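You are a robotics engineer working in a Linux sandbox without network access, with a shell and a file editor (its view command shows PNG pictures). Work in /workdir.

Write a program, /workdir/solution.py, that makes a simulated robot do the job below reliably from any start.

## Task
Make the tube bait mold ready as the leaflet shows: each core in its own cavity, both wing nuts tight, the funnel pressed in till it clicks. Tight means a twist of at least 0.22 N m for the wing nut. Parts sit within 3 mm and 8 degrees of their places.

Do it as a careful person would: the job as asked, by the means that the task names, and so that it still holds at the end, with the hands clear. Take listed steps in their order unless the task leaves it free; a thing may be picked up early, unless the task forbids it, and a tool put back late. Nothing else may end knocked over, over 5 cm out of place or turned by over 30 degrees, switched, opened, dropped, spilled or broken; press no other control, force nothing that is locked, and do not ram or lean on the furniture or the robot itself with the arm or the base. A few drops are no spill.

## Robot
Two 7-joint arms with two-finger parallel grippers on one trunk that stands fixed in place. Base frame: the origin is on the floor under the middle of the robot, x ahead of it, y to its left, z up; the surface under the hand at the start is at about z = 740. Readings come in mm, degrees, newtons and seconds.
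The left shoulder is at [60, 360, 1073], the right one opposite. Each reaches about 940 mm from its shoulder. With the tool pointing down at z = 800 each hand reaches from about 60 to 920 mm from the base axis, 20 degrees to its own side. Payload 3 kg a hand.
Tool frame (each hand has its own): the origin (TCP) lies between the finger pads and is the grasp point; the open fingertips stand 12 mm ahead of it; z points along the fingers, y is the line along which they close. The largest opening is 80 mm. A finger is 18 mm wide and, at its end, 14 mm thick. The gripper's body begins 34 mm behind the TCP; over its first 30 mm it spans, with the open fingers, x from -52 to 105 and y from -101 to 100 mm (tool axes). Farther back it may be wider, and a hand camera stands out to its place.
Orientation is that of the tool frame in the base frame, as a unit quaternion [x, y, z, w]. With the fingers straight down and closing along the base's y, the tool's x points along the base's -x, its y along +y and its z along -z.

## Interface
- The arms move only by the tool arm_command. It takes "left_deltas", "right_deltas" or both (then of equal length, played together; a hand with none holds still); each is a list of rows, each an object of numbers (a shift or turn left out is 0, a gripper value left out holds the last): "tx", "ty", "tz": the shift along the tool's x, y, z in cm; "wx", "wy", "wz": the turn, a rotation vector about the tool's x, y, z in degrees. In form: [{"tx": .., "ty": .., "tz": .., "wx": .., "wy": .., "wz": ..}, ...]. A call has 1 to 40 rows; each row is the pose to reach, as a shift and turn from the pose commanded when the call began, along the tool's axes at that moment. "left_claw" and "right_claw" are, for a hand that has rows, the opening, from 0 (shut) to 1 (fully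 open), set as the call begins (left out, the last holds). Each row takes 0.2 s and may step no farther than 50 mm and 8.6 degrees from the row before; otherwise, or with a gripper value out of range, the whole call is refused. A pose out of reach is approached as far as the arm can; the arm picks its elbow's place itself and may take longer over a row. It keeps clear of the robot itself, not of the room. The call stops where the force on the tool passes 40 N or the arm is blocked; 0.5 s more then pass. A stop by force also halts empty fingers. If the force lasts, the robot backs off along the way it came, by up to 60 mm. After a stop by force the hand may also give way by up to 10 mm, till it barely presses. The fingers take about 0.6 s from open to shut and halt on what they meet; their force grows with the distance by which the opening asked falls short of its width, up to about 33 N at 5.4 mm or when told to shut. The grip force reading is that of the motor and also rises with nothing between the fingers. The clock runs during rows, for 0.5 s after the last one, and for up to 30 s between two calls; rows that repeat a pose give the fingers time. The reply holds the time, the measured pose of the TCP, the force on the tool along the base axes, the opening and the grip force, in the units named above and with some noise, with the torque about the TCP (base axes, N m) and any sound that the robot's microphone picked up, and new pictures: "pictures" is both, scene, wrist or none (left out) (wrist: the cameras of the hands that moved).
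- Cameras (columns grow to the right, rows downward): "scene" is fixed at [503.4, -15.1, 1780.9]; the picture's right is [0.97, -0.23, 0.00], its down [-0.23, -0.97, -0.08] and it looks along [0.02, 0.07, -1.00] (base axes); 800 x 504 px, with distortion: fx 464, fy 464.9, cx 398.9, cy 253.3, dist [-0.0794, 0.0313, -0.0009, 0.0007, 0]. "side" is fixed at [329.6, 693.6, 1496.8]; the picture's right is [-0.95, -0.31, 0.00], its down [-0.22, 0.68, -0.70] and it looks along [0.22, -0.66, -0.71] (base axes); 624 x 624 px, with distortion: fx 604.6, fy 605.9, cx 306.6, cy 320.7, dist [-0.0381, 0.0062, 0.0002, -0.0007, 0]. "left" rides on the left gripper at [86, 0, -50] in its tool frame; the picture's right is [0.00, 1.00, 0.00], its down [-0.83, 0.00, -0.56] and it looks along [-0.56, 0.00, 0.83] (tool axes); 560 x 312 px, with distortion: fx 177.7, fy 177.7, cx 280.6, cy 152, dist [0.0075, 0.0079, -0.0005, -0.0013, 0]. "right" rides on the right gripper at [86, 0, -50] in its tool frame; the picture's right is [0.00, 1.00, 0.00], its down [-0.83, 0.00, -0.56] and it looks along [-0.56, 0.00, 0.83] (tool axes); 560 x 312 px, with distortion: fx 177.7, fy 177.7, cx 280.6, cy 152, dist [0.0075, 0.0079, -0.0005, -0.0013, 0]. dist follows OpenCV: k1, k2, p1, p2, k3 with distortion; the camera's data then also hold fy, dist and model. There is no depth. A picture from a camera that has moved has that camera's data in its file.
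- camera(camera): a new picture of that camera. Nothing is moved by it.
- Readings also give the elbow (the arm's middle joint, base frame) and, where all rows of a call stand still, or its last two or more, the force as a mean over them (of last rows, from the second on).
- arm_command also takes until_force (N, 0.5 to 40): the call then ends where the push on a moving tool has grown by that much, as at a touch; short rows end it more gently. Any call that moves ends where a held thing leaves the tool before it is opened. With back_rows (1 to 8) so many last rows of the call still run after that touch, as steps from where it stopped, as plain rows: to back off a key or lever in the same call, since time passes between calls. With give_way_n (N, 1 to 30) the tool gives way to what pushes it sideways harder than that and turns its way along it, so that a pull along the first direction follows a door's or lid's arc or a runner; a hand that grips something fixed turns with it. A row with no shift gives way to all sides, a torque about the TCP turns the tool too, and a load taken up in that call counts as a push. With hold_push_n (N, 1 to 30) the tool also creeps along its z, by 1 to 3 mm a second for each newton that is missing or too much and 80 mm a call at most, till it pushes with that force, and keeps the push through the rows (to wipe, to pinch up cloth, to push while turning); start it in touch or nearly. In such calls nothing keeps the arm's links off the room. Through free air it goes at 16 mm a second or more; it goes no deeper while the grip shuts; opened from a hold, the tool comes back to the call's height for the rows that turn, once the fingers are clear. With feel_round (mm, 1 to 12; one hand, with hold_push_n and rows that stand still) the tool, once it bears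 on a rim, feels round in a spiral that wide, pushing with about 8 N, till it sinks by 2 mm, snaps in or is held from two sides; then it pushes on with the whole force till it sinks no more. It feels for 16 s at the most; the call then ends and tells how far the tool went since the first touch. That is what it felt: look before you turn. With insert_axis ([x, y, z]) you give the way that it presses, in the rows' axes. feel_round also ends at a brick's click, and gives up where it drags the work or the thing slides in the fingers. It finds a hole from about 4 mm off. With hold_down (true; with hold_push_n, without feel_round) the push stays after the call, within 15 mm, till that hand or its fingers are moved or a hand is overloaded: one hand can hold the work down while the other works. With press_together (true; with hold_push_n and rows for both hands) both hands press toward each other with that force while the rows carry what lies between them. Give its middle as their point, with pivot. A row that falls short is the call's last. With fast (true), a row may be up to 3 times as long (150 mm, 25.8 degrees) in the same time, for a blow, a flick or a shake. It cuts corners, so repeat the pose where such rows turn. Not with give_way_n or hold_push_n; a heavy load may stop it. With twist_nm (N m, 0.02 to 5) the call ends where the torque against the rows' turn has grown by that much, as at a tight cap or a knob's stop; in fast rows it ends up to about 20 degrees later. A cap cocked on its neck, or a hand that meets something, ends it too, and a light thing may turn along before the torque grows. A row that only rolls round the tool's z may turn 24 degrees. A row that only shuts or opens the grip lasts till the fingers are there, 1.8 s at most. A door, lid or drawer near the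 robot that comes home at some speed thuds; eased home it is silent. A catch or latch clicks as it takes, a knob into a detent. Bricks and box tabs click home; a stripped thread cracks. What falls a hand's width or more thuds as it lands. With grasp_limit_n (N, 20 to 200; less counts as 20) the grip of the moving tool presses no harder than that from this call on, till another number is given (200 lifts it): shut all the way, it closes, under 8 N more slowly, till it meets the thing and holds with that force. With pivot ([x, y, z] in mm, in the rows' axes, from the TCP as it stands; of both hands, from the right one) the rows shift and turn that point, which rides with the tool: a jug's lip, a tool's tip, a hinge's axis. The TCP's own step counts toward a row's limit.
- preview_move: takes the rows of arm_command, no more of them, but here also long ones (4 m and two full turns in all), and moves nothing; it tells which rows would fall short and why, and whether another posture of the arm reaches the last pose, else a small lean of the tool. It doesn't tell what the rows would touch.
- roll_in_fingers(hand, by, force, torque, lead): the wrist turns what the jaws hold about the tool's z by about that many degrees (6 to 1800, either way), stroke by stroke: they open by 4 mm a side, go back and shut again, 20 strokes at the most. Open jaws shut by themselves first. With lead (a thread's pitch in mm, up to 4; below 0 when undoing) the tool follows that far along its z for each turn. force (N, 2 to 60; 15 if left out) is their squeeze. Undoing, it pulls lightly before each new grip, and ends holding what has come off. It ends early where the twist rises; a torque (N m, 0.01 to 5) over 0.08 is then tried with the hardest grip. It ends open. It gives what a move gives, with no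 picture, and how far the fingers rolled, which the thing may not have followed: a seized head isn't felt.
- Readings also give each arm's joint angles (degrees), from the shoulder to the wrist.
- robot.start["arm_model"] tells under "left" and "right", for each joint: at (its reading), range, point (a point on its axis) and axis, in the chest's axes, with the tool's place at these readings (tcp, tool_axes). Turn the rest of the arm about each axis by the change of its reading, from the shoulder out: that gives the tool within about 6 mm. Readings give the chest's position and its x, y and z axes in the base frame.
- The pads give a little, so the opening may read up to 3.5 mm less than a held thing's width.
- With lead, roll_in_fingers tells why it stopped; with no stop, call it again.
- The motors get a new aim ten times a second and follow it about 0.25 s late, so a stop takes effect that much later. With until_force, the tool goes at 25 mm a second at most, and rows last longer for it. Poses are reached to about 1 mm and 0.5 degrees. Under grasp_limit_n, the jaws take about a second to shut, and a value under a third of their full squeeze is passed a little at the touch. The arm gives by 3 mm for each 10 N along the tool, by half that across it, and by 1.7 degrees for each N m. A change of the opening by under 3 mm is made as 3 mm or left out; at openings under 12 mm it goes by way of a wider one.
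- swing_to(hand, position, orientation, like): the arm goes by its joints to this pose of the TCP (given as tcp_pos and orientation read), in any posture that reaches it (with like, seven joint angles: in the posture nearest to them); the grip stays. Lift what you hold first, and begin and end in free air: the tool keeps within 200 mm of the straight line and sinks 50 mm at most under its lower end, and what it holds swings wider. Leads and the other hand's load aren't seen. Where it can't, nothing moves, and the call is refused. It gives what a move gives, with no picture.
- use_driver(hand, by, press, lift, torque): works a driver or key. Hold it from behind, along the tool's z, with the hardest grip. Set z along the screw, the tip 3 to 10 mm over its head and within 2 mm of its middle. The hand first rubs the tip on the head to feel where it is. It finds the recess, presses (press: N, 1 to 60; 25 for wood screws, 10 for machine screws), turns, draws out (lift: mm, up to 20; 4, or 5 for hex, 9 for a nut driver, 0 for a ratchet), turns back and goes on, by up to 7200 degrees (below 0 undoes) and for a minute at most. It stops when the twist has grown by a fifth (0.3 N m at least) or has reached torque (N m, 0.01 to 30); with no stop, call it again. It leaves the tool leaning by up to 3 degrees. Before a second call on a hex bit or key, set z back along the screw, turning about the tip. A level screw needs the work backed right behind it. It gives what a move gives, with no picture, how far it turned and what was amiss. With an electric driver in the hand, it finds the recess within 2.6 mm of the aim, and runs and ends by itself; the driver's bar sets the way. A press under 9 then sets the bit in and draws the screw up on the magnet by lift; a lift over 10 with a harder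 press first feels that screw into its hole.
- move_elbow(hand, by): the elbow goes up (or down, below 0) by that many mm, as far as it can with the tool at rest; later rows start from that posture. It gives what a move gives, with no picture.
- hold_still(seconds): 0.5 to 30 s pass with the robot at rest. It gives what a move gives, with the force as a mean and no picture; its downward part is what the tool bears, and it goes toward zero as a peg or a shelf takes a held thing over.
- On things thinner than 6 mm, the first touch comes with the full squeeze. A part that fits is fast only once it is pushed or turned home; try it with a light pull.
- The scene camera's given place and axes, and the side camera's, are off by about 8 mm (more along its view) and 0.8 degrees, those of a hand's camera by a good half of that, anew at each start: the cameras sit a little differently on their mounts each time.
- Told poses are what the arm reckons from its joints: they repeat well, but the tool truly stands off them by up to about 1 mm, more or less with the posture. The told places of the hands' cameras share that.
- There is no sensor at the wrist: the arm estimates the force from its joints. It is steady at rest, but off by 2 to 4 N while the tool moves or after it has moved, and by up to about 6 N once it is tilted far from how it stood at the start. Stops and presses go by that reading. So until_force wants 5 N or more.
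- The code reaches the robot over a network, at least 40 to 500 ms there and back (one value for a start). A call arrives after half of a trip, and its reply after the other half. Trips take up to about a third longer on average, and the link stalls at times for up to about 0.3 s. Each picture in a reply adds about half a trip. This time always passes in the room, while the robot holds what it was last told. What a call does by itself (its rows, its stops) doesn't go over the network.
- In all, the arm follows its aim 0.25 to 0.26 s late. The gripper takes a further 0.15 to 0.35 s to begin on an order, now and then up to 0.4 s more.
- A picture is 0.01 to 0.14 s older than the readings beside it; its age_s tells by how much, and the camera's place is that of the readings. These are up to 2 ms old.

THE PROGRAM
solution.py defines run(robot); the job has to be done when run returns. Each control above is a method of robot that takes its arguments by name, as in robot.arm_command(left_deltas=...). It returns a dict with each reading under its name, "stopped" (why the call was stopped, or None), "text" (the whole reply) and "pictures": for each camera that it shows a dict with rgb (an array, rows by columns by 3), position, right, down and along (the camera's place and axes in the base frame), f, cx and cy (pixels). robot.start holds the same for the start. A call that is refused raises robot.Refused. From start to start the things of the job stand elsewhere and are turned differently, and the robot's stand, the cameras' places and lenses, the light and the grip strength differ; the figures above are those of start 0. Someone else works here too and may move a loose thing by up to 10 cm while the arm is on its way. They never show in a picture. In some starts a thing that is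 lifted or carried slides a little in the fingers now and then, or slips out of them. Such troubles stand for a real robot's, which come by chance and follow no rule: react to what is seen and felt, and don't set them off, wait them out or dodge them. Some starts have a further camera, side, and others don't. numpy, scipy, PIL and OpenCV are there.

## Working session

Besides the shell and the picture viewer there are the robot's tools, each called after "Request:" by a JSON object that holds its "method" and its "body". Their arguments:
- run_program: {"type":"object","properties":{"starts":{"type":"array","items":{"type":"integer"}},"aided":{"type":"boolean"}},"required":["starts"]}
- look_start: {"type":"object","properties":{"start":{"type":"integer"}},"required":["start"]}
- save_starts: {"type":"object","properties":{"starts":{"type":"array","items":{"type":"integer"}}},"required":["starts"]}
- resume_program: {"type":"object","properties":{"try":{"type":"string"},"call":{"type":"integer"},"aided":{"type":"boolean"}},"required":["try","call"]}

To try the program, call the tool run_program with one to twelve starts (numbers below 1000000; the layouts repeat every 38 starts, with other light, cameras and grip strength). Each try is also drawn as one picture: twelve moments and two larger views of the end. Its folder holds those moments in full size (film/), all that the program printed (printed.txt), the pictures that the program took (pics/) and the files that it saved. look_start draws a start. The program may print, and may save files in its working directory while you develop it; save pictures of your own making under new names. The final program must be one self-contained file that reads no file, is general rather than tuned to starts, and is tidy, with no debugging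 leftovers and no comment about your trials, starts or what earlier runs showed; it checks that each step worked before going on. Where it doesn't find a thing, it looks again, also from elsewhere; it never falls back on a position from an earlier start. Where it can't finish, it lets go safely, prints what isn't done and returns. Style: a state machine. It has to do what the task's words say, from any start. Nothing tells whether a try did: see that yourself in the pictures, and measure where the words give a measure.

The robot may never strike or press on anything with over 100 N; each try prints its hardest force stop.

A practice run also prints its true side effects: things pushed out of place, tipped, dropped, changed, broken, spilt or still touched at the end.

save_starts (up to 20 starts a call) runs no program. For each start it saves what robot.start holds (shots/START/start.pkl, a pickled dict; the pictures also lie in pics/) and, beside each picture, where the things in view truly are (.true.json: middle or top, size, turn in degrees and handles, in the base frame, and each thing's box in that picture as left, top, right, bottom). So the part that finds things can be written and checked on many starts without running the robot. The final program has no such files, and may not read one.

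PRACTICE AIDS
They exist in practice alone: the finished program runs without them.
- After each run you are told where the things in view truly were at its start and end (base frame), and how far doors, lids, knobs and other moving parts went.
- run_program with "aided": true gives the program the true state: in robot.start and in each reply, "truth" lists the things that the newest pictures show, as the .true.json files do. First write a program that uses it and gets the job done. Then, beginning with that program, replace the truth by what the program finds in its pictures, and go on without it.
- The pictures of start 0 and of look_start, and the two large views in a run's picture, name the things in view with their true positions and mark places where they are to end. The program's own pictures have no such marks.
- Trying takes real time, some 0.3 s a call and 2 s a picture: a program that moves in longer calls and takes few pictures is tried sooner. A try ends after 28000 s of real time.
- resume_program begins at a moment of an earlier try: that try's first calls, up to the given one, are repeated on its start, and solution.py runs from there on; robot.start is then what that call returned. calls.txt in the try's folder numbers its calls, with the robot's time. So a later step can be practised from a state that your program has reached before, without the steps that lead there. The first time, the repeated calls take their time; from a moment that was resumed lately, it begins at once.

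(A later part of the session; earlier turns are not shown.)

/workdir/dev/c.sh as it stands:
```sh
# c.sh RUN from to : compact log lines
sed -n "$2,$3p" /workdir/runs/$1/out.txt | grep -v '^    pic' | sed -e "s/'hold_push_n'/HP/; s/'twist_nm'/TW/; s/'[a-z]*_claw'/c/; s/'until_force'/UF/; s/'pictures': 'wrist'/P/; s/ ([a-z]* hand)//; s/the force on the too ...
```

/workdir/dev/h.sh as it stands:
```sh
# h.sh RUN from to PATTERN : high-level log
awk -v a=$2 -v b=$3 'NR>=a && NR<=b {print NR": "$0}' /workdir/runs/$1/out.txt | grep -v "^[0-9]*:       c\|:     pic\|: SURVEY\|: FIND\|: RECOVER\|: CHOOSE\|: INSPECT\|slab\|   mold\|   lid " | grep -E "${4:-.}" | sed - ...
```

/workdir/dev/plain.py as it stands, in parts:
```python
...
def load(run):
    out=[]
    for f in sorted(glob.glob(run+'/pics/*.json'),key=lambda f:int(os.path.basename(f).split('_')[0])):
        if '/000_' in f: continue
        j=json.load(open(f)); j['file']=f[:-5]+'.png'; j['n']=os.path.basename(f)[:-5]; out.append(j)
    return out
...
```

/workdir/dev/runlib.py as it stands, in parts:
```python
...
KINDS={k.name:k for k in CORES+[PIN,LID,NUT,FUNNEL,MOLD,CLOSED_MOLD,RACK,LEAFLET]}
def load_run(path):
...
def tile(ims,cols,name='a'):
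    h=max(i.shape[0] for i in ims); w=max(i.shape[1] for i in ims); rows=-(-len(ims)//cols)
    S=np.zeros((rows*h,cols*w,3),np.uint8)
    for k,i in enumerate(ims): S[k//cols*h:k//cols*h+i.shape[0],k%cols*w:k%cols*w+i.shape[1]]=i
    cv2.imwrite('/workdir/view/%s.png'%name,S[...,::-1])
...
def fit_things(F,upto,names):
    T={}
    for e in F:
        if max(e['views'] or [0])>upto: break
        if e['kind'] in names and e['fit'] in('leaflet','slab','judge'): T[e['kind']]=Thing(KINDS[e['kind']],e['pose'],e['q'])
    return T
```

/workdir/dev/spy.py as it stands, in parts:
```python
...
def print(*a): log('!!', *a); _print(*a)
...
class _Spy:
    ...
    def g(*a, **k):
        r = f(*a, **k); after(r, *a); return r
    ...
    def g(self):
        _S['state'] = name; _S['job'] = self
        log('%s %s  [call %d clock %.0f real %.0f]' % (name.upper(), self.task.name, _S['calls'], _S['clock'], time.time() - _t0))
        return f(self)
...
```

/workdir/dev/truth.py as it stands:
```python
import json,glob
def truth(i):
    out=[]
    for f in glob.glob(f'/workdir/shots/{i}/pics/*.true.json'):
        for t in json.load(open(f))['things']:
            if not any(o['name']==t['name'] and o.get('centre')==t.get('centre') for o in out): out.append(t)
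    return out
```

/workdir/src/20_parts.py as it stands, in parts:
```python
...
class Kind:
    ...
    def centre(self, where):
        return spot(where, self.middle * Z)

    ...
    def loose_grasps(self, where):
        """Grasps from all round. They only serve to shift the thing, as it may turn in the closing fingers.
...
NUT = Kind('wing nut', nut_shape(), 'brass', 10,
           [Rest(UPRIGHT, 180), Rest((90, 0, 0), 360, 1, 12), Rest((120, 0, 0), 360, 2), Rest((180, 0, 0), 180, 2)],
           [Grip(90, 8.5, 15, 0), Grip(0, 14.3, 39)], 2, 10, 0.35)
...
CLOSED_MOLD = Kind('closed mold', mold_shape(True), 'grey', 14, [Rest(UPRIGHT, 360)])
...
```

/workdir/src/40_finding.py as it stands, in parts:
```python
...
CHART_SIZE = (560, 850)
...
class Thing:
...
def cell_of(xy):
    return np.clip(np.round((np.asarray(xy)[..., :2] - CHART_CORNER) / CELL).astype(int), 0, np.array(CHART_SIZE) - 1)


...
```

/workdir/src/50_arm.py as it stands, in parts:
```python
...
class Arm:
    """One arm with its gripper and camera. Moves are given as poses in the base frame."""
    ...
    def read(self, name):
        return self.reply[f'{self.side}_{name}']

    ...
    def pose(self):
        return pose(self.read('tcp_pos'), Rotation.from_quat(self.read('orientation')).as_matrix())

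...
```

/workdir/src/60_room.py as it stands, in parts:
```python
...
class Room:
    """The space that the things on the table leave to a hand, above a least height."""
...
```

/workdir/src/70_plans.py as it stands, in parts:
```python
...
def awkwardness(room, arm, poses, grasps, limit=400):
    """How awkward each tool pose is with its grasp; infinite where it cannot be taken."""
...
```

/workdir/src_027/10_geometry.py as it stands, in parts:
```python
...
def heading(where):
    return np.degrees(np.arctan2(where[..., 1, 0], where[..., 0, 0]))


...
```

```bash
cd /workdir; grep -n "first wing nut" runs/032_start134/out.txt | head -12; a=$(grep -n "first wing nut" runs/032_start134/out.txt | head -1 | cut -d: -f1); sh dev/c.sh 032_start134 $((a-3)) $((a+32)) q 220; sh dev/h.sh 032_start134 $((a+32)) 3000 'again|plan|!!' 170
```

```text
473:INSPECT first wing nut  [call 250 clock 700 real 655]
485:PICK first wing nut  [call 257 clock 721 real 671]
493:!! first wing nut: the fingers did not get hold of it as planned
494:RECOVER first wing nut  [call 262 clock 735 real 679]
502:SURVEY first wing nut  [call 269 clock 752 real 689]
561:FIND first wing nut  [call 309 clock 857 real 756]
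568:CHOOSE first wing nut  [call 309 clock 857 real 761]
571:INSPECT first wing nut  [call 309 clock 857 real 764]
582:PICK first wing nut  [call 315 clock 879 real 776]
590:CARRY first wing nut  [call 320 clock 890 real 782]
593:SET_DOWN first wing nut  [call 322 clock 898 real 791]
597:CHOOSE first wing nut  [call 325 clock 905 real 797]
sighted yes d[ 0.5 -0.9 -0.3] upper half q0.75 [720.8 -70.9 790.7] yaw -90 tilt 0 | off [-0.2  0.1 -0.3] yaw -90 tilt 0 [71]
CHOOSE upper half  [call 250 clock 700 real 652]
plan right cost 8.2 to [620.  140.  747.9] loose w 34 pick [869.5 -23.1 757.7] lean [ -0. -42.] [ -0. -42.]
INSPECT first wing nut  [call 250 clock 700 real 655]
c251 r 2 {c: 1.0} [721.8,-70.9,838.7] F [-2.9,1.1,0.5] Mz -0.04 w 79.7 q [  12   48   15   84  -15   50 -149] 
c252 r 24  [847.2,-86.6,844.4] F [-1.6,2.6,2.9] Mz 0.06 w 79.7 q [  9  60  13  68  28  31 -69] 
c253 r 2  [848.1,-87.2,821.9] F [-1.7,2.0,2.3] Mz -0.12 w 79.7 q [  9  64  13  65  28  31 -69] 
c254 r 2 {P} [847.8,-87.0,821.5] F [-0.9,1.3,2.6] Mz 0.04 w 79.7 q [  9  64  13  65  28  31 -69] 
c255 r 24  [847.7,-38.2,831.1] F [-1.8,2.3,1.5] Mz -0.03 w 79.7 q [  14   70   15   50  -17   43 -161] 
c256 r 6  [848.4,-34.9,805.1] F [-2.0,1.2,1.4] Mz 0.27 w 79.7 q [  16   76   15   42  -20   46 -171] 
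c257 r 2 {P} [848.4,-34.9,805.3] F [-2.0,1.2,1.6] Mz 0.26 w 79.7 q [  16   75   15   42  -20   46 -171] 
again wing nut q1.02 [878.7 -27.5 747.6] yaw 130 tilt 90 | off [-0.3 -0.5 -0.4] yaw 130 tilt 90 [72,73]
plan right cost 8.5 to [600.  140.  747.9] loose w 34 pick [870.6 -24.  757.6] lean [ -0. -38.] [ 19.  -32.9]
PICK first wing nut  [call 257 clock 721 real 671]
c258 r 2 {c: 0.6} [848.4,-34.9,805.2] F [-2.0,1.1,1.6] Mz 0.26 w 47.8 q [  16   75   15   42  -20   46 -171] 
c259 r 10  [870.4,-23.9,792.4] F [-2.5,2.5,2.8] Mz 0.07 w 47.8 q [  25   77   -5   47  -28   24 -132] 
c260 r 2 {P} [870.4,-23.7,792.9] F [-2.4,1.7,1.8] Mz 0.09 w 47.8 q [  25   77   -5   47  -28   24 -132] 
judge wing nut q1.06 [879.2 -27.6 747.6] yaw 129 tilt 90 | off [ 0.2 -0.6 -0.4] yaw 130 tilt 90 [74]
c261 r 15 {UF: 8} [871.7,-24.1,757.7] F [-0.1,2.2,2.4] Mz -0.11 w 47.8 q [  25   86   -4   35  -27   26 -134] 
c262 r 2 {c: 0.0} [871.5,-24.0,757.0] F [-2.3,1.6,1.2] Mz -0.11 w 0.0 q [  25   87   -4   34  -27   26 -134] 
!! first wing nut: the fingers did not get hold of it as planned
RECOVER first wing nut  [call 262 clock 735 real 679]
c263 r 2 {c: 0.0} [871.5,-24.0,757.0] F [-2.3,1.6,1.2] Mz -0.11 w 0.0 q [  25   87   -4   34  -27   26 -134] 
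c264 r 2 {c: 0.17} [871.5,-24.0,757.0] F [-2.3,1.7,1.3] Mz -0.11 w 13.9 q [  25   87   -4   34  -27   26 -134] 
c265 r 6  [871.4,-23.7,792.1] F [-0.1,1.4,1.6] Mz -0.15 w 13.9 q [  25   78   -5   46  -28   24 -132] 
c266 r 2 {c: 1.0} [871.6,-23.8,792.6] F [-0.2,1.8,1.2] Mz -0.22 w 80.1 q [  25   78   -5   46  -28   24 -132] 
c267 r 24  [565.9,-324.5,944.9] F [-0.5,2.1,0.7] Mz 0.11 w 80.1 q [ 24   0 -20 144  -2  22 -58] 
c268 r 13  [400.3,-488.7,1031.6] F [-1.2,0.9,1.7] Mz -0.01 w 80.1 q [  2 -33 -22 154 -15  57  -9] 
c269 r 0 {'hand': 'right','position': [400.0,-490.2,1030.0],'orientation': [0.0,1.0,0.0,0.0],'like': [-20.924501744921166,30.0,0.0,95.0,0.0,55.0,-20.924501744921173]} [399.9,-489.7,1029.5] F [-1.6,1.5,1.2] Mz 0.18 w 80.1
SURVEY first wing nut  [call 269 clock 752 real 689]
c270 r 11  [561.1,-557.7,937.4] F [-3.7,1.3,0.8] Mz 0.18 w 80.1 q [-20  17   1 114  -7  66 -16] 
c271 r 2 {P} [561.0,-557.7,937.5] F [-3.8,1.2,0.8] Mz 0.18 w 80.1 q [-20  17   1 114  -7  66 -16] 
569: plan NONE
570: plan right cost 5.8 to [600. 130. 750.9] w 25.5 pick [ 850.1 -118.8 758.2] lean [ 8.7 -8.2] [ 6. -10.4]
580: again funnel q1.05 [ 844.3 -125. 750.3] yaw 136 tilt 73 | off [ 0.3 -0. -0.7] yaw -133 tilt 73 [93, 94]
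581: plan right cost 5.4 to [600. 130. 750.9] w 25.5 pick [ 851.9 -117. 762.1] lean [ 12.3 -11.7] [ 8.5 -14.7]
598: plan right cost 16.3 to [580. 30. 747.9] loose w 14 pick [878.6 -30.5 756. ] lean [ 7.3 -41.4] [-41.4 -7.3]
607: again wing nut q0.97 [900.5 -13.8 748. ] yaw -100 tilt 91 | off [0.5 0.2 0. ] yaw -98 tilt 90 [96, 97]
608: plan right cost 15.9 to [570. 0. 748.] loose w 12 pick [880.2 -29. 757.8] lean [ 8. -45.3] [-45.3 -8. ]
618: !! first wing nut: the fingers met something on their way down
694: plan right cost 16.2 to [580. -10. 747.9] loose w 14 pick [881.5 -28.4 757.5] lean [ 8. -45.3] [-45.3 -8. ]
708: again wing nut q0.96 [899.9 -13.7 748.1] yaw -98 tilt 90 | off [-0.1 0.3 0.1] yaw -98 tilt 90 [117, 118, 119]
709: plan right cost 15.6 to [580. -10. 748.1] loose w 12 pick [879.6 -29. 757.9] lean [ 8. -45.3] [-45.3 -8. ]
719: !! first wing nut: the fingers met something on their way down
799: plan right cost 16.0 to [580. 20. 747.9] loose w 14 pick [878.5 -28.5 755.9] lean [ 8. -45.3] [-15.7 -43.2]
812: again wing nut q0.95 [900.6 -13.6 748.3] yaw -99 tilt 91 | off [0.6 0.4 0.3] yaw -98 tilt 90 [139, 140, 141]
813: plan right cost 16.5 to [580. -40. 748.3] loose w 12 pick [880.3 -28.8 758.1] lean [ 8. -45.3] [-45.3 -8. ]
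823: !! first wing nut: the fingers met something on their way down
900: plan right cost 16.4 to [580. -10. 747.9] loose w 12 pick [879. -30. 755.6] lean [ 8. -45.3] [-45.3 -8. ]
914: again wing nut q0.95 [900.1 -13.5 748.1] yaw -99 tilt 91 | off [0.1 0.5 0.1] yaw -98 tilt 90 [161, 162, 163]
915: plan right cost 17.2 to [580. -20. 748.1] loose w 12 pick [882.7 -28.2 760.9] lean [ 8. -45.3] [-45.3 -8. ]
925: !! first wing nut: the fingers met something on their way down
1003: plan right cost 17.4 to [580. -40. 747.9] loose w 14 pick [882.3 -29.7 757.5] lean [ 8. -45.3] [-45.3 -8. ]
1016: again wing nut q0.91 [900.4 -13.8 748.3] yaw -99 tilt 90 | off [0.4 0.2 0.3] yaw -98 tilt 90 [183, 184, 185]
1017: plan right cost 16.2 to [580. -10. 748.3] loose w 14 pick [880. -29. 756.] lean [ 8. -45.3] [-45.3 -8. ]
1027: !! first wing nut: the fingers met something on their way down
1101: plan right cost 16.5 to [580. 10. 748.1] loose w 12 pick [879. -29.4 755.7] lean [ 8. -45.3] [-45.3 -8. ]
1115: again wing nut q0.91 [900.7 -13.3 748.1] yaw -99 tilt 89 | off [0.7 0.7 0.1] yaw -98 tilt 90 [205, 206, 207]
1116: plan right cost 16.5 to [580. -10. 748.1] loose w 12 pick [880.4 -28.6 757.9] lean [ 8. -45.3] [-45.3 -8. ]
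1126: !! first wing nut: the fingers met something on their way down
1202: plan right cost 15.8 to [580. 30. 747.9] loose w 12 pick [880.6 -30.4 757.4] lean [ 8. -45.3] [-35.2 -29.6]
1214: again wing nut q0.96 [900. -13.8 748.1] yaw -99 tilt 91 | off [0. 0.2 0.1] yaw -98 tilt 90 [227, 228, 229]
1215: plan right cost 16.1 to [740. 170. 748.1] loose w 12 pick [882.6 -28.6 760.9] lean [ 8. -45.3] [ 29.6 -35.2]
1225: !! first wing nut: the fingers met something on their way down
1304: plan right cost 16.5 to [580. 10. 747.9] loose w 14 pick [879.1 -29.8 755.8] lean [ 8. -45.3] [-45.3 -8. ]
1316: again wing nut q0.95 [900.3 -13.7 748. ] yaw -96 tilt 89 | off [ 0.3 0.3 -0. ] yaw -98 tilt 90 [249, 250, 251]
1317: plan right cost 17.7 to [580. -30. 748.] loose w 14 pick [880. -29.3 756. ] lean [ 8. -45.3] [-45.3 -8. ]
1327: !! first wing nut: the fingers met something on their way down
1406: plan right cost 15.6 to [580. 30. 747.9] loose w 12 pick [879.2 -29.4 756.1] lean [ 7.3 -41.4] [-32.2 -27. ]
1421: again wing nut q0.74 [899.3 -13.7 747.7] yaw -81 tilt 90 | off [-0.7 0.3 -0.3] yaw -98 tilt 90 [271, 272, 273]
1422: plan NONE
1423: !! first wing nut: there is no way to take it
1499: plan right cost 17.8 to [580. -0. 747.9] loose w 12 pick [879.3 -29.6 755.8] lean [ 8. -45.3] [-45.3 -8. ]
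1513: again wing nut q0.91 [900.3 -13.6 748.4] yaw -99 tilt 90 | off [0.3 0.4 0.4] yaw -98 tilt 90 [292, 293, 294]
1514: plan right cost 16.1 to [580. -10. 748.4] loose w 12 pick [877.6 -25.9 756. ] lean [ -0. -46.] [-46. 0.]
1524: !! first wing nut: the fingers met something on their way down
1601: plan right cost 16.1 to [580. -20. 747.9] loose w 14 pick [879.6 -29.5 755.7] lean [ 7.3 -41.4] [-41.4 -7.3]
1616: again wing nut q0.95 [900. -13.7 748. ] yaw -98 tilt 90 | off [-0. 0.3 0. ] yaw -98 tilt 90 [314, 315, 316]
1617: plan right cost 16.2 to [580. 20. 748.] loose w 14 pick [880.3 -29. 758. ] lean [ 7.3 -41.4] [-41.4 -7.3]
1628: !! first wing nut: the fingers did not get hold of it as planned
1639: !! Not done: first wing nut, second wing nut, funnel.
```

```bash
cd /workdir && a=$(grep -n "first wing nut" runs/032_start172/out.txt | head -1 | cut -d: -f1); sh dev/c.sh 032_start172 $((a-3)) $((a+32)) q 220; sh dev/h.sh 032_start172 $((a+32)) 3000 'again|plan|!!' 170 | head -24; cat dev/t11.py; cat dev/gym2.py
```

```text
sighted yes d[-0.9  0.5 -0.2] upper half q0.78 [718.9 -68.3 790.8] yaw -90 tilt 0 | off [-0.1  0.7 -0.2] yaw -90 tilt 0 [68]
CHOOSE upper half  [call 224 clock 596 real 583]
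plan right cost 8.5 to [600.  140.  747.9] loose w 34 pick [866.8 -22.8 755.9] lean [ -0. -38.] [ -0. -38.]
INSPECT first wing nut  [call 224 clock 596 real 586]
c225 r 0 {'hand': 'right','by': 300} [719.2,-67.2,838.5] F [-1.1,-1.2,-0.1] Mz 0.24 w 35.5 q [   7   49   22   83  -22   52 -145] ['right hand out of reach,approached as far as the arm can: row 1']
c226 r 2 {c: 1.0} [719.3,-67.4,838.3] F [-1.1,-1.3,-0.1] Mz 0.26 w 79.9 q [   7   49   22   83  -22   52 -145] 
c227 r 12  [842.7,-39.4,795.3] F [-1.2,-0.6,0.8] Mz 0.03 w 79.9 q [  12   75   22   47  -29   44 -167] 
c228 r 2 {P} [842.7,-39.5,795.0] F [-0.3,-0.5,0.9] Mz 0.06 w 79.9 q [  12   75   22   47  -29   44 -167] 
c229 r 24  [838.2,-54.7,847.6] F [0.6,-0.6,0.8] Mz -0.01 w 79.9 q [ 12  59  12  72  -1  22 -71] 
c230 r 12  [835.2,-61.7,819.1] F [-0.6,-1.2,0.3] Mz 0.0 w 79.9 q [ 15  61  10  74  19  14 -40] 
c231 r 2 {P} [835.1,-61.6,819.2] F [-0.6,-1.2,0.3] Mz 0.0 w 79.9 q [ 15  61  10  74  19  14 -40] 
again wing nut q1.03 [878.5 -26.  747.9] yaw 128 tilt 90 | off [-0.5  0.  -0.1] yaw 130 tilt 90 [69,70]
plan right cost 8.3 to [610.  140.  747.9] loose w 34 pick [867.3 -22.4 756.2] lean [ -0. -38.] [ -0. -38.]
PICK first wing nut  [call 231 clock 615 real 600]
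c232 r 2 {c: 0.6} [835.1,-61.6,819.2] F [-0.6,-1.2,0.3] Mz 0.01 w 48.1 q [ 15  61  10  74  19  14 -40] 
c233 r 24  [862.7,-29.9,857.3] F [-0.7,-1.1,0.6] Mz 0.0 w 48.1 q [  21   64    2   61  -30   22 -111] 
c234 r 11  [867.2,-21.9,792.7] F [-0.5,-0.5,1.2] Mz -0.03 w 48.1 q [  22   76    1   47  -37   25 -128] 
c235 r 2 {P} [867.1,-22.0,791.9] F [-0.4,-0.8,1.3] Mz 0.05 w 48.1 q [  22   76    1   47  -37   25 -128] 
judge wing nut q1.02 [878.8 -26.4 747.9] yaw 129 tilt 90 | off [-0.2 -0.4 -0.1] yaw 130 tilt 90 [71]
c236 r 15 {UF: 8} [867.4,-23.3,756.0] F [1.4,-0.4,1.5] Mz 0.03 w 48.1 q [  22   84    2   38  -36   26 -131] 
c237 r 8 {UF: 5} [867.6,-22.9,755.5] F [0.6,-0.4,1.1] Mz 0.1 w 48.1 q [  22   85    2   38  -36   26 -131] ['stopped in row 5: touch']
c238 r 2 {c: 0.0} [867.5,-22.9,755.5] F [0.1,-0.7,0.8] Mz 0.04 w 0.0 q [  22   85    2   38  -36   26 -131] 
!! first wing nut: the fingers did not get hold of it as planned
RECOVER first wing nut  [call 238 clock 635 real 613]
c239 r 2 {c: 0.0} [867.6,-22.9,755.5] F [0.1,-0.6,0.8] Mz 0.08 w 0.0 q [  22   85    2   38  -36   26 -131] 
c240 r 2 {c: 0.17} [867.6,-22.9,755.5] F [0.2,-0.7,0.8] Mz 0.06 w 14.1 q [  22   85    2   38  -36   26 -131] 
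c241 r 6  [867.0,-23.4,790.1] F [0.6,-1.8,0.5] Mz 0.04 w 14.1 q [  22   76    1   48  -37   24 -129] 
c242 r 2 {c: 1.0} [867.2,-23.5,790.5] F [0.8,-1.9,0.2] Mz 0.03 w 79.9 q [  22   76    1   48  -37   24 -129] 
c243 r 24  [565.8,-324.2,944.5] F [0.0,-0.7,-0.1] Mz 0.16 w 79.9 q [  8   0  -4 144  -2  22 -59] 
c244 r 13  [399.3,-488.8,1030.8] F [-0.3,-1.1,-1.4] Mz 0.19 w 79.9 q [-11 -31 -10 155  -6  56 -16] 
c245 r 0 {'hand': 'right','position': [400.044,-489.876,1030.0],'orientation': [0.0,1.0,0.0,0.0],'like': [-20.924501744921166,30.0,0.0,95.0,0.0,55.0,-20.924501744921173]} [400.3,-490.0,1029.8] F [0.1,-1.9,-1.4] Mz 0.14 w
SURVEY first wing nut  [call 245 clock 650 real 623]
c246 r 12  [605.4,-549.5,925.7] F [-2.4,-0.8,1.0] Mz 0.22 w 79.9 q [-19  24   2 105  -6  68 -14] 
533: plan NONE
534: plan right cost 5.7 to [600. 130. 750.9] w 25.5 pick [ 847.7 -119.4 759.2] lean [ 8.8 -8.2] [ 6. -10.4]
544: again funnel q1.07 [ 844. -123.9 750.1] yaw 137 tilt 73 | off [ 0. 1.1 -0.9] yaw -133 tilt 73 [90, 91]
545: plan right cost 5.9 to [600. 140. 750.9] w 25.5 pick [ 847.9 -119.8 759.4] lean [ 8.8 -8.1] [ 6. -10.4]
562: plan right cost 16.3 to [580. 20. 747.9] loose w 14 pick [879.9 -26.4 755.8] lean [ 8. -45.3] [-45.3 -8. ]
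571: again wing nut q0.89 [901.9 -10.9 748.2] yaw -103 tilt 88 | off [0.9 0.1 0.2] yaw -104 tilt 90 [93, 94]
572: plan NONE
573: !! first wing nut: there is no way to take it
648: plan right cost 16.2 to [580. 40. 747.9] loose w 12 pick [879.6 -28.2 756.1] lean [ 7.3 -41.4] [-14.4 -39.5]
662: again wing nut q0.91 [901.5 -10.9 747.9] yaw -103 tilt 91 | off [ 0.5 0.1 -0.1] yaw -104 tilt 90 [113, 114, 115]
663: plan right cost 17.2 to [580. 40. 747.9] loose w 14 pick [881.1 -25.9 757.7] lean [ 8. -45.3] [-15.7 -43.2]
673: !! first wing nut: the fingers met something on their way down
747: plan right cost 14.9 to [580. 40. 747.9] loose w 12 pick [880.1 -24.9 756. ] lean [ 8. -45.3] [-15.7 -43.2]
761: again wing nut q0.89 [901. -11.1 747.9] yaw 77 tilt 90 | off [-0. -0.1 -0.1] yaw -104 tilt 90 [135, 136, 137]
762: plan right cost 17.7 to [570. 10. 747.9] loose w 14 pick [880.5 -26.1 756. ] lean [ 8. -45.3] [-45.3 -8. ]
772: !! first wing nut: the fingers met something on their way down
848: plan right cost 16.5 to [580. 40. 747.9] loose w 12 pick [879.5 -28.2 756.2] lean [ 7.3 -41.4] [-14.4 -39.5]
861: again wing nut q0.90 [901. -10.9 748. ] yaw -103 tilt 90 | off [-0. 0.1 0. ] yaw -104 tilt 90 [157, 158, 159]
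862: plan right cost 17.7 to [580. 40. 748.] loose w 14 pick [880.5 -25.8 757.8] lean [ 8. -45.3] [-15.7 -43.2]
872: !! first wing nut: the fingers met something on their way down
950: plan right cost 17.1 to [580. -10. 747.9] loose w 14 pick [880.2 -26.5 755.8] lean [ 8. -45.3] [-45.3 -8. ]
963: again wing nut q0.65 [900.8 -10.9 747.9] yaw -107 tilt 90 | off [-0.2 0.1 -0.1] yaw -104 tilt 90 [179, 180, 181]
964: plan right cost 16.7 to [580. -0. 747.9] loose w 12 pick [880.3 -25.7 756.1] lean [ 8. -45.3] [-45.3 -8. ]
974: !! first wing nut: the fingers met something on their way down
exec(open('/workdir/dev/lib.py').read())
from truth import truth
import types
def seat_of(kind,k,M):
    if kind in CORES: return M@pose((*POCKETS[CORES.index(kind)],PLATE-8))
    if kind is PIN: return M@pose((*DOWELS[k],PLATE-11))
    if kind is LID: return M@pose((0,0,PLATE))
    if kind is NUT: return M@pose((*STUDS[k],51))
    if kind is FUNNEL: return M@pose((*SPRUE,LID_TOP-9))
def layout(i):
    T=true_things(truth(i)); M=[t for t in T if t.kind is MOLD]
    if not M: return None
    M=M[0]
    if not any(t.kind is LEAFLET for t in T):
        x=max(M.pose[0,3]+175,max(t.centre[0] for t in T if abs(t.centre[1]-M.pose[1,3]-30)<230)+60)
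        T.append(Thing(LEAFLET,flat_pose(x,M.pose[1,3]+30,TABLE,-90)))
    area=np.zeros(CHART_SIZE,np.uint8); a=cell_of(M.pose[:2,3]+(-240,-520)); b=cell_of(M.pose[:2,3]+(450,480)); area[a[0]:b[0],a[1]:b[1]]=1
    return T,M,area
if __name__=='__main__':
  for i in map(int,sys.argv[1:]):
    s=pickle.load(open(f'shots/{i}/start.pkl','rb')); robot=types.SimpleNamespace(start=s)
    arms=[Arm(robot,h) for h in('left','right')]
    L=layout(i)
    if not L: continue
    T,M,area=L; out=[]
    rng=np.random.default_rng(0); t00=time.time()
    jobs=[(k,0) for k in CORES]+[(PIN,0),(PIN,1),(LID,0),(NUT,0),(NUT,1),(FUNNEL,0)]; done=set()
    for kind,k in jobs:
        t=[t for t in T if t.kind is kind and t not in done][0]; txt=kind.name[:3]+':'
        for n in range(5):
            t0=time.time(); seat=seat_of(kind,k,M.pose); P=Planner(kind,arms,Room([o for o in T if o is not t]),area,seat,rng); p=P.plan(t.pose)
            if not p: txt+='NONE(%d,%d)'%tuple(t.centre[:2]); t.pose=seat; break
            txt+='%s%.1f%s%s'%(p.arm.side[0],p.cost,'L' if p.grasp.loose else '','(%.0fs)'%(time.time()-t0) if time.time()-t0>4 else '')
            t.pose=p.goal
            if p.seats: break
        done.add(t); out.append(txt)
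    print(i,' '.join(out),'%.0fs'%(time.time()-t00),flush=True)
# dev only: loose grasps at a given lean, from directions all round
def _loose_choose(self):
    if 'cycle' not in _S:
        _S['cycle'] = 0; _S['_rng'] = np.random.default_rng(int(self.robot.start['left_tcp_pos'][0] * 10) + SEED)
    _S['cycle'] += 1
    if _S['cycle'] > CYCLES or time.time() - _t0 > 2400: return State.LEAVE
    name = NAMES[int(_S['_rng'].integers(len(NAMES)))]
    self.tasks.sort(key=lambda t: t.name != name); self.task = self.tasks[0]; self.task.moves = 1; self.task.setbacks = 0
    things = [t for t in self.loose if t.kind is self.task.kind]
    require(things, 'not in sight')
    self.thing = min(things, key=lambda t: math.dist(t.centre[:2], (520, 0)))
    _S['dir'] = _S['_rng'].uniform(0, 180)
    self.replan()
    return State.INSPECT
def _loose_replan(self, favourite=None):
    P = self.planner(); where = self.thing.pose; G = self.thing.kind.loose_grasps(where)
    T = where @ np.array([g.tool for g in G]); lean = np.linalg.norm(lean_of(T), axis=1)
    rel = np.degrees(np.arctan2(T[:, 1, 1], T[:, 0, 1])) - heading(where)
    ok = (lean > LEAN) & (np.abs(wrap(2 * (rel - _S['dir'])) / 2) < 16)
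    G = [g for g, k in zip(G, ok) if k]
    self.plan = P.shift(where, P.picks(where[None], G, lambda arm: 1.2 * (favourite not in (None, arm))))
    if self.plan is None: _S['dir'] += 60; return _old_replan(self, favourite)
    p = self.plan
    log('   plan', p.arm.side, 'cost %.1f' % p.cost, 'loose w', p.grasp.width, 'gcost %.1f' % p.grasp.cost, 'dir %.0f' % ((np.degrees(np.arctan2(p.pick[1, 1], p.pick[0, 1])) - heading(where)) % 180), 'lean %.0f' % np.linalg.norm(lean_of(p.pick)), 'low %.1f' % (carry(p.pick, finger_points(0, 0))[:, 2].min() - TABLE), 'tilt %.0f' % angle_between(where[:3, 2], Z))
_old_replan = Job.replan; Job.replan = _loose_replan; Job.choose = _loose_choose
```

```bash
cd /workdir && cat > dev/t30.py <<'E'
exec(open('/workdir/dev/runlib.py').read())
import types
def state(run,upto,nutpose=None):
    V,F=load_run('/workdir/runs/'+run)
    s=pickle.load(open('/workdir/shots/20/start.pkl','rb')); arms=[Arm(types.SimpleNamespace(start=s),h) for h in('left','right')]
    T=fit_things(F,upto,('leaflet','rack','lower half'))
    loose=[Thing(KINDS[e['kind']],e['pose'],e['q']) for e in F if e['fit']=='found' and max(e['views'])<upto and e['kind'] in('wing nut','funnel')]
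    M=T['lower half']; area=np.zeros(CHART_SIZE,np.uint8); a=cell_of(M.pose[:2,3]+(-240,-520)); b=cell_of(M.pose[:2,3]+(450,480)); area[a[0]:b[0],a[1]:b[1]]=1
    return V,F,arms,T,loose,area
if __name__=='__main__':
    V,F,arms,T,loose,area=state('032_start134',70)
    print({k:(t.centre,heading(t.pose)) for k,t in T.items()},[(t.kind.name,t.centre) for t in loose])
    nut=max((t for t in loose if t.kind is NUT),key=lambda t:t.centre[0]); where=nut.pose
    print('axis',where[:3,2],'wing',where[:3,0])
    G=NUT.loose_grasps(where); P=where@np.array([g.tool for g in G])
    d=np.round(np.degrees(np.arctan2(P[:,1,1],P[:,0,1]))).astype(int)%360; lean=np.round(np.degrees(np.arcsin(-P[:,2,0])))
    others=[t for t in loose if t is not nut]
    closed=Thing(CLOSED_MOLD,T['lower half'].pose)
    for name,things in (('all',[closed,T['leaflet'],T['rack']]+others),('nofunnel',[closed,T['leaflet'],T['rack']]),('open mold',[T['lower half'],T['leaflet'],T['rack']]),('leaflet',[T['leaflet']]),('none',[])):
        room=Room(things)
        for arm in arms:
            c=awkwardness(room,arm,P,G,4000); o=[]
            for k in sorted(set(d[np.isfinite(c)])):
                i=np.flatnonzero(d==k); i=i[c[i].argmin()]; o.append('%d:%.1f(g%.1f w%d p%d)'%(k,c[i],G[i].cost,G[i].width,lean[i]))
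            print(name,arm.side,' '.join(o))
E
python3 dev/t30.py; python3 - <<'E'
exec(open('/workdir/dev/runlib.py').read())
V,F=load_run('/workdir/runs/032_start134')
tile([V[n].rgb for n in (72,73,74,96)],2)
E
```

```text
{'leaflet': (array([955.89,  44.76, 740.02]), np.float64(-81.90664836001869)), 'lower half': (array([720.21, -70.03, 754.  ]), np.float64(-90.00945817611738)), 'rack': (array([ 815.13, -329.92,  747.3 ]), np.float64(89.95476131558121))} [('funnel', array([ 847.06, -121.54,  750.84])), ('wing nut', array([ 805.78, -457.76,  747.7 ])), ('wing nut', array([877.57, -27.23, 747.77]))]
axis [0.77 0.64 0.  ] wing [-0.64  0.77 -0.01]
all left 
all right 270:5.3(g2.0 w34 p-42) 280:7.5(g4.3 w36 p-32)
nofunnel left 
nofunnel right 270:5.1(g1.9 w34 p-46) 280:5.6(g2.6 w36 p-46)
open mold left 
open mold right 270:5.1(g1.9 w34 p-46) 280:5.6(g2.6 w36 p-46) 290:6.6(g3.3 w40 p-38) 300:8.1(g4.5 w40 p-38)
leaflet left 240:8.9(g4.8 w26 p-42)
leaflet right 100:7.5(g4.3 w36 p32) 110:8.3(g5.0 w38 p32) 120:8.3(g4.9 w40 p32) 260:7.0(g2.8 w32 p-46) 270:5.1(g1.9 w34 p-46) 280:5.6(g2.6 w36 p-46) 290:6.4(g3.0 w40 p-42) 300:5.9(g2.3 w40 p-46)
none left 240:8.9(g4.8 w26 p-42)
none right 100:7.5(g4.3 w36 p32) 110:8.3(g5.0 w38 p32) 120:8.3(g4.9 w40 p32) 260:7.0(g2.8 w32 p-46) 270:5.1(g1.9 w34 p-46) 280:5.6(g2.6 w36 p-46) 290:6.4(g3.0 w40 p-42) 300:5.9(g2.3 w40 p-46)
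```

View /workdir/view/a.png

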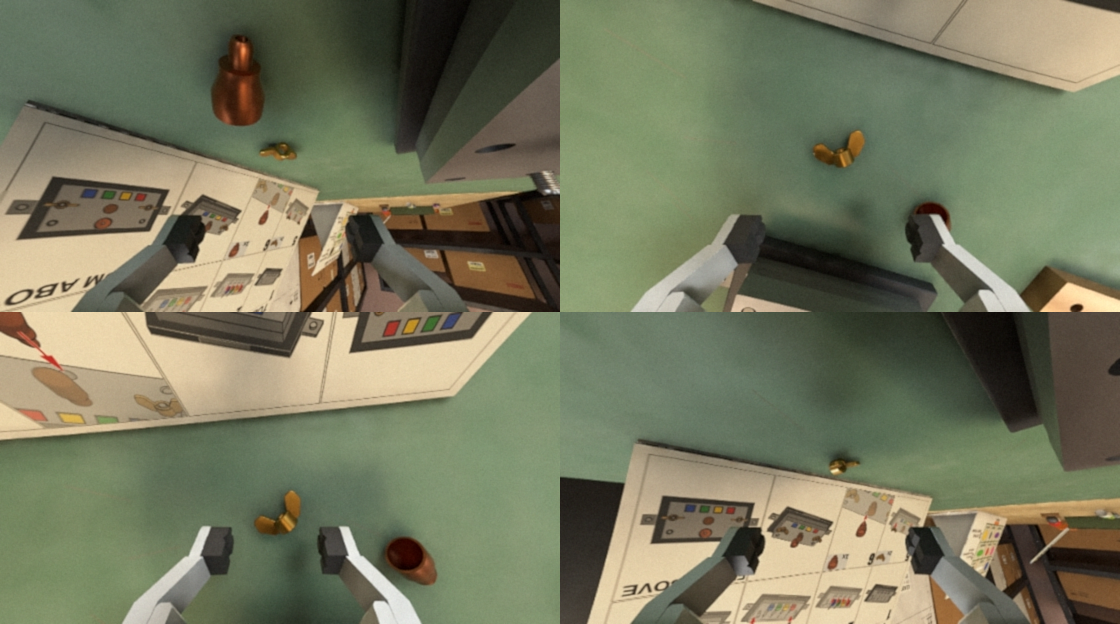

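```bash
cd /workdir && sh dev/c.sh 032_start134 608 618 q 260;  sh dev/c.sh 032_start134 1617 1628 q 260; python3 - <<'E'
import pickle
s=pickle.load(open('/workdir/shots/20/start.pkl','rb')); print(s['arm_model']['right']['range'])
E
grep -l "\[879\.\|879\.[0-9] *-2[67]" runs/0[12]*/out.txt; for r in runs/02*_start20 runs/026_start58; do echo $r; grep -A14 "again wing nut.*\[87[89]" $r/out.txt | grep -v "pic " | cut -c1-170 | grep "plan\|claw': 0.0\|!!"; done
```

```text
plan right cost 15.9 to [570.   0. 748.] loose w 12 pick [880.2 -29.  757.8] lean [  8.  -45.3] [-45.3  -8. ]
PICK first wing nut  [call 330 clock 918 real 808]
c331 r 0 {'hand': 'right','by': 300} [832.8,-18.5,821.0] F [-1.7,0.6,1.3] Mz -0.03 w 80.1 q [ 37  65 -18  68  -5  18  38] ['right hand out of reach,approached as far as the arm can: row 1']
c332 r 2 {c: 0.33} [832.8,-18.6,821.0] F [-2.0,0.8,1.5] Mz -0.04 w 26.0 q [ 37  65 -18  68  -5  18  38] 
c333 r 24  [862.4,-25.1,857.8] F [-1.0,2.6,1.0] Mz -0.09 w 26.0 q [ 20  64   2  62 -40  16 -63] 
c334 r 19  [880.2,-28.6,794.0] F [-0.5,2.7,2.2] Mz 0.06 w 26.0 q [  16   80    9   45  -56   14 -126] 
c335 r 2 {P} [880.9,-29.3,793.0] F [-0.2,1.8,1.8] Mz 0.08 w 26.0 q [  16   80    9   45  -55   14 -127] 
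judge wing nut q1.12 [900.7 -14.4 748. ] yaw -99 tilt 91 | off [ 0.7 -0.4 -0. ] yaw -98 tilt 90 [98]
c336 r 15 {UF: 8} [878.5,-30.4,787.4] F [-1.1,1.0,1.8] Mz -0.14 w 26.0 q [  15   80    9   46  -55   13 -127] ['the right forearm leant on something,up to 45 N','hardest press of base,trunk or arm so far: 45 N','stops so far: 1','stopped in row 11: the arm was
!! first wing nut: the fingers met something on their way down
plan right cost 16.2 to [580.  20. 748.] loose w 14 pick [880.3 -29.  758. ] lean [  7.3 -41.4] [-41.4  -7.3]
PICK first wing nut  [call 952 clock 2667 real 2114]
c953 r 0 {'hand': 'right','by': 300} [788.5,22.2,840.1] F [-1.5,1.0,0.4] Mz -0.01 w 80.1 q [ 38  60 -11  68 -32  35  78] ['right hand out of reach,approached as far as the arm can: row 1','hardest press of base,trunk or arm so far: 49 N','stops so far: 9']
c954 r 2 {c: 0.35} [788.4,21.9,839.9] F [-1.5,1.6,0.9] Mz -0.05 w 27.7 q [ 38  60 -11  68 -32  35  78] ['hardest press of base,trunk or arm so far: 49 N','stops so far: 9']
c955 r 24  [842.0,-7.2,856.9] F [-0.2,2.0,1.6] Mz -0.02 w 27.7 q [ 20  63   8  63 -50  28 -41] ['hardest press of base,trunk or arm so far: 49 N','stops so far: 9']
c956 r 22  [880.2,-29.2,793.0] F [-0.6,2.0,2.0] Mz -0.07 w 27.7 q [  12   81   20   43  -58   21 -134] ['hardest press of base,trunk or arm so far: 49 N','stops so far: 9']
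c957 r 2 {P} [880.0,-29.1,792.6] F [-1.4,2.5,1.5] Mz -0.06 w 27.7 q [  12   81   20   44  -58   21 -134] ['hardest press of base,trunk or arm so far: 49 N','stops so far: 9']
judge wing nut q1.11 [900.4 -13.8 748. ] yaw -98 tilt 90 | off [0.4 0.2 0. ] yaw -98 tilt 90 [317]
c958 r 15 {UF: 8} [880.2,-29.4,758.5] F [-0.8,-0.7,1.7] Mz 0.21 w 27.7 q [  14   91   22   31  -55   23 -139] ['hardest press of base,trunk or arm so far: 49 N','stops so far: 9']
c959 r 2 {c: 0.0} [880.3,-29.6,758.5] F [-1.5,-0.7,2.3] Mz 0.17 w 0.0 q [  14   91   22   31  -55   23 -139] ['hardest press of base,trunk or arm so far: 49 N','stops so far: 9']
!! first wing nut: the fingers did not get hold of it as planned
[[-164.0, 164.0], [-99.0, 99.0], [-164.0, 164.0], [6.0, 174.0], [-164.0, 164.0], [-33.0, 179.0], [-209.0, 119.0]]
runs/021_start11/out.txt
runs/021_start16/out.txt
runs/022_start19/out.txt
runs/024_start20/out.txt
runs/026_start47/out.txt
runs/024_start20
   plan right cost 11.5 to [690.  160.  747.9] loose w 36 pick [868.8 -24.6 758.6] lean [  5.8 -35.5] [ 22.8 -27.9]
      c128 r 2 {'right_claw': 0.0} [868.6, -25.4, 755.4] F [0.2, -2.0, 0.3] Mz 0.21 w 0.0 q [  14   86   21   38  -50   27 -141] 
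!! first wing nut: the fingers did not get hold of it as planned
runs/026_start58
   plan right cost 8.3 to [600.  120.  747.9] loose w 34 pick [867.8 -23.5 756.2] lean [ -0. -38.] [ -0. -38.]
      c263 r 2 {'right_claw': 0.0} [867.7, -23.6, 755.2] F [0.0, -0.8, 0.1] Mz 0.05 w 31.6 q [  25   84   -4   39  -29   24 -132] 
!! first wing nut: it has slipped
```

```bash
cd /workdir && grep -c "leant\|struck\|rammed" runs/0[23]*/out.txt | grep -v ":0"; grep -h "leant" runs/0[23]*/out.txt | cut -c1-260 | head -30; grep -h "hardest press" runs/0[23]*/out.txt | grep -o "hardest press[^']*" | sort | uniq -c
```

```text
runs/032_start134/out.txt:9
runs/032_start172/out.txt:15
      c336 r 15 {'until_force': 8} [878.5, -30.4, 787.4] F [-1.1, 1.0, 1.8] Mz -0.14 w 26.0 q [  15   80    9   46  -55   13 -127] ['the right forearm leant on something, up to 45 N', 'hardest press of base, trunk or arm so far: 45 N', 'stops so far: 1', 'stop
      c398 r 15 {'until_force': 8} [877.3, -29.6, 789.3] F [-0.1, 3.4, 2.3] Mz -0.24 w 26.2 q [  15   80   10   46  -60   14 -123] ['the right forearm leant on something, up to 45 N', 'hardest press of base, trunk or arm so far: 45 N', 'stops so far: 2', 'stop
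      c463 r 15 {'until_force': 8} [877.8, -28.7, 788.0] F [0.6, 2.4, 2.7] Mz -0.18 w 25.8 q [  15   80   11   45  -60   14 -125] ['the right forearm leant on something, up to 44 N', 'hardest press of base, trunk or arm so far: 45 N', 'stops so far: 3', 'stopp
      c526 r 15 {'until_force': 8} [879.6, -29.0, 787.7] F [-0.6, 3.1, 2.9] Mz -0.19 w 25.7 q [  16   81    9   44  -56   14 -127] ['the right forearm leant on something, up to 45 N', 'hardest press of base, trunk or arm so far: 45 N', 'stops so far: 4', 'stop
      c589 r 15 {'until_force': 8} [872.3, -30.7, 781.2] F [-0.8, 1.1, 1.7] Mz 0.12 w 27.7 q [  23   78   -6   51  -35    7 -132] ['the right forearm leant on something, up to 47 N', 'hardest press of base, trunk or arm so far: 46 N', 'stops so far: 5', 'stopp
      c649 r 15 {'until_force': 8} [871.9, -31.2, 780.0] F [-2.2, -0.2, 1.6] Mz 0.04 w 25.8 q [  25   78  -10   52  -26    6 -138] ['the right forearm leant on something, up to 44 N', 'hardest press of base, trunk or arm so far: 46 N', 'stops so far: 6', 'stop
      c709 r 15 {'until_force': 8} [880.3, -29.8, 789.4] F [-0.3, 2.2, 2.1] Mz -0.12 w 25.7 q [  15   81   10   44  -57   14 -127] ['the right forearm leant on something, up to 44 N', 'hardest press of base, trunk or arm so far: 46 N', 'stops so far: 7', 'stop
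      c772 r 15 {'until_force': 8} [876.6, -28.7, 788.5] F [0.1, 0.3, 2.1] Mz 0.01 w 27.9 q [  15   80   10   46  -60   14 -123] ['the right forearm leant on something, up to 42 N', 'hardest press of base, trunk or arm so far: 46 N', 'stops so far: 8', 'stoppe
      c894 r 15 {'until_force': 8} [869.4, -26.5, 778.4] F [-0.5, 1.2, 0.1] Mz 0.01 w 25.8 q [  30   79  -16   50  -33   13 -118] ['the right forearm leant on something, up to 49 N', 'hardest press of base, trunk or arm so far: 49 N', 'stops so far: 9', 'stopp
      c367 r 15 {'until_force': 8} [879.2, -26.8, 788.6] F [0.7, -1.8, 0.6] Mz 0.03 w 28.5 q [  17   80    6   45  -53   13 -126] ['the right forearm leant on something, up to 55 N', 'hardest press of base, trunk or arm so far: 50 N', 'stops so far: 1', 'stopp
      c427 r 15 {'until_force': 8} [882.4, -24.3, 778.2] F [0.0, -1.4, 1.1] Mz 0.05 w 28.1 q [  22   84   -3   40  -36   12 -135] ['the right forearm leant on something, up to 21 N', 'hardest press of base, trunk or arm so far: 50 N', 'stops so far: 2', 'stopp
      c428 r 2 {'right_claw': 0.35} [883.0, -25.2, 778.2] F [0.7, -1.6, 1.3] Mz 0.11 w 28.1 q [  22   84   -2   40  -35   12 -135] ['the right forearm leant on something, up to 14 N', 'hardest press of base, trunk or arm so far: 50 N', 'stops so far: 2']
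      c429 r 6  [882.7, -25.1, 812.3] F [1.4, -0.7, 0.2] Mz 0.08 w 28.1 q [  22   76   -3   49  -37   11 -133] ['the right forearm leant on something, up to 12 N', 'hardest press of base, trunk or arm so far: 50 N', 'stops so far: 2']
      c488 r 15 {'until_force': 8} [881.7, -26.5, 773.9] F [0.1, -1.6, -0.1] Mz 0.08 w 28.1 q [  19   85    4   39  -44   15 -133] ['the right forearm leant on something, up to 22 N', 'hardest press of base, trunk or arm so far: 50 N', 'stops so far: 3', 'stop
      c551 r 15 {'until_force': 8} [881.5, -25.9, 775.3] F [-0.8, -1.6, 0.9] Mz 0.09 w 25.9 q [  20   84    2   40  -40   13 -135] ['the right forearm leant on something, up to 25 N', 'hardest press of base, trunk or arm so far: 50 N', 'stops so far: 4', 'stop
      c609 r 15 {'until_force': 8} [873.1, -28.1, 778.6] F [-0.4, -1.3, 0.6] Mz 0.07 w 25.9 q [  25   79   -9   50  -27    7 -139] ['the right forearm leant on something, up to 69 N', 'hardest press of base, trunk or arm so far: 69 N', 'stops so far: 5', 'stop
      c670 r 15 {'until_force': 8} [873.3, -27.8, 780.0] F [-0.3, -0.9, 0.4] Mz 0.03 w 28.5 q [  25   79   -8   50  -28    7 -137] ['the right forearm leant on something, up to 48 N', 'hardest press of base, trunk or arm so far: 69 N', 'stops so far: 6', 'stop
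      c731 r 15 {'until_force': 8} [883.3, -25.4, 776.7] F [1.1, -2.2, 0.5] Mz 0.08 w 25.9 q [  21   85    0   38  -37   13 -136] ['the right forearm leant on something, up to 41 N', 'hardest press of base, trunk or arm so far: 69 N', 'stops so far: 7', 'stopp
      c732 r 2 {'right_claw': 0.32} [883.3, -25.4, 776.7] F [1.0, -2.2, 0.6] Mz 0.07 w 25.9 q [  21   85    0   38  -37   13 -136] ['the right forearm leant on something, up to 11 N', 'hardest press of base, trunk or arm so far: 69 N', 'stops so far: 7']
      c733 r 6  [883.3, -25.7, 810.6] F [-1.5, -1.8, -1.0] Mz 0.09 w 25.9 q [  21   77   -1   48  -39   12 -134] ['the right forearm leant on something, up to 10 N', 'hardest press of base, trunk or arm so far: 69 N', 'stops so far: 7']
      c793 r 15 {'until_force': 8} [872.9, -26.5, 778.7] F [0.0, -1.4, 0.9] Mz 0.02 w 28.5 q [  29   80  -15   51  -13    6 -145] ['the right forearm leant on something, up to 49 N', 'hardest press of base, trunk or arm so far: 69 N', 'stops so far: 8', 'stopp
      c855 r 15 {'until_force': 8} [880.8, -25.5, 772.1] F [-0.6, -1.2, 2.1] Mz 0.09 w 28.1 q [  26   84  -12   43  -17   10 -145] ['the right forearm leant on something, up to 21 N', 'hardest press of base, trunk or arm so far: 69 N', 'stops so far: 9', 'stop
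      c856 r 2 {'right_claw': 0.35} [880.8, -25.5, 772.1] F [-0.7, -1.2, 2.1] Mz 0.1 w 28.1 q [  26   84  -12   43  -17    9 -145] ['the right forearm leant on something, up to 4 N', 'hardest press of base, trunk or arm so far: 69 N', 'stops so far: 9']
      c857 r 6  [881.0, -24.8, 806.8] F [-1.2, -2.1, 1.4] Mz 0.02 w 28.1 q [  27   77  -11   51  -18    8 -144] ['the right forearm leant on something, up to 4 N', 'hardest press of base, trunk or arm so far: 69 N', 'stops so far: 9']
    253 hardest press of base, trunk or arm so far: 45 N
    305 hardest press of base, trunk or arm so far: 46 N
     74 hardest press of base, trunk or arm so far: 49 N
    242 hardest press of base, trunk or arm so far: 50 N
    311 hardest press of base, trunk or arm so far: 69 N
```

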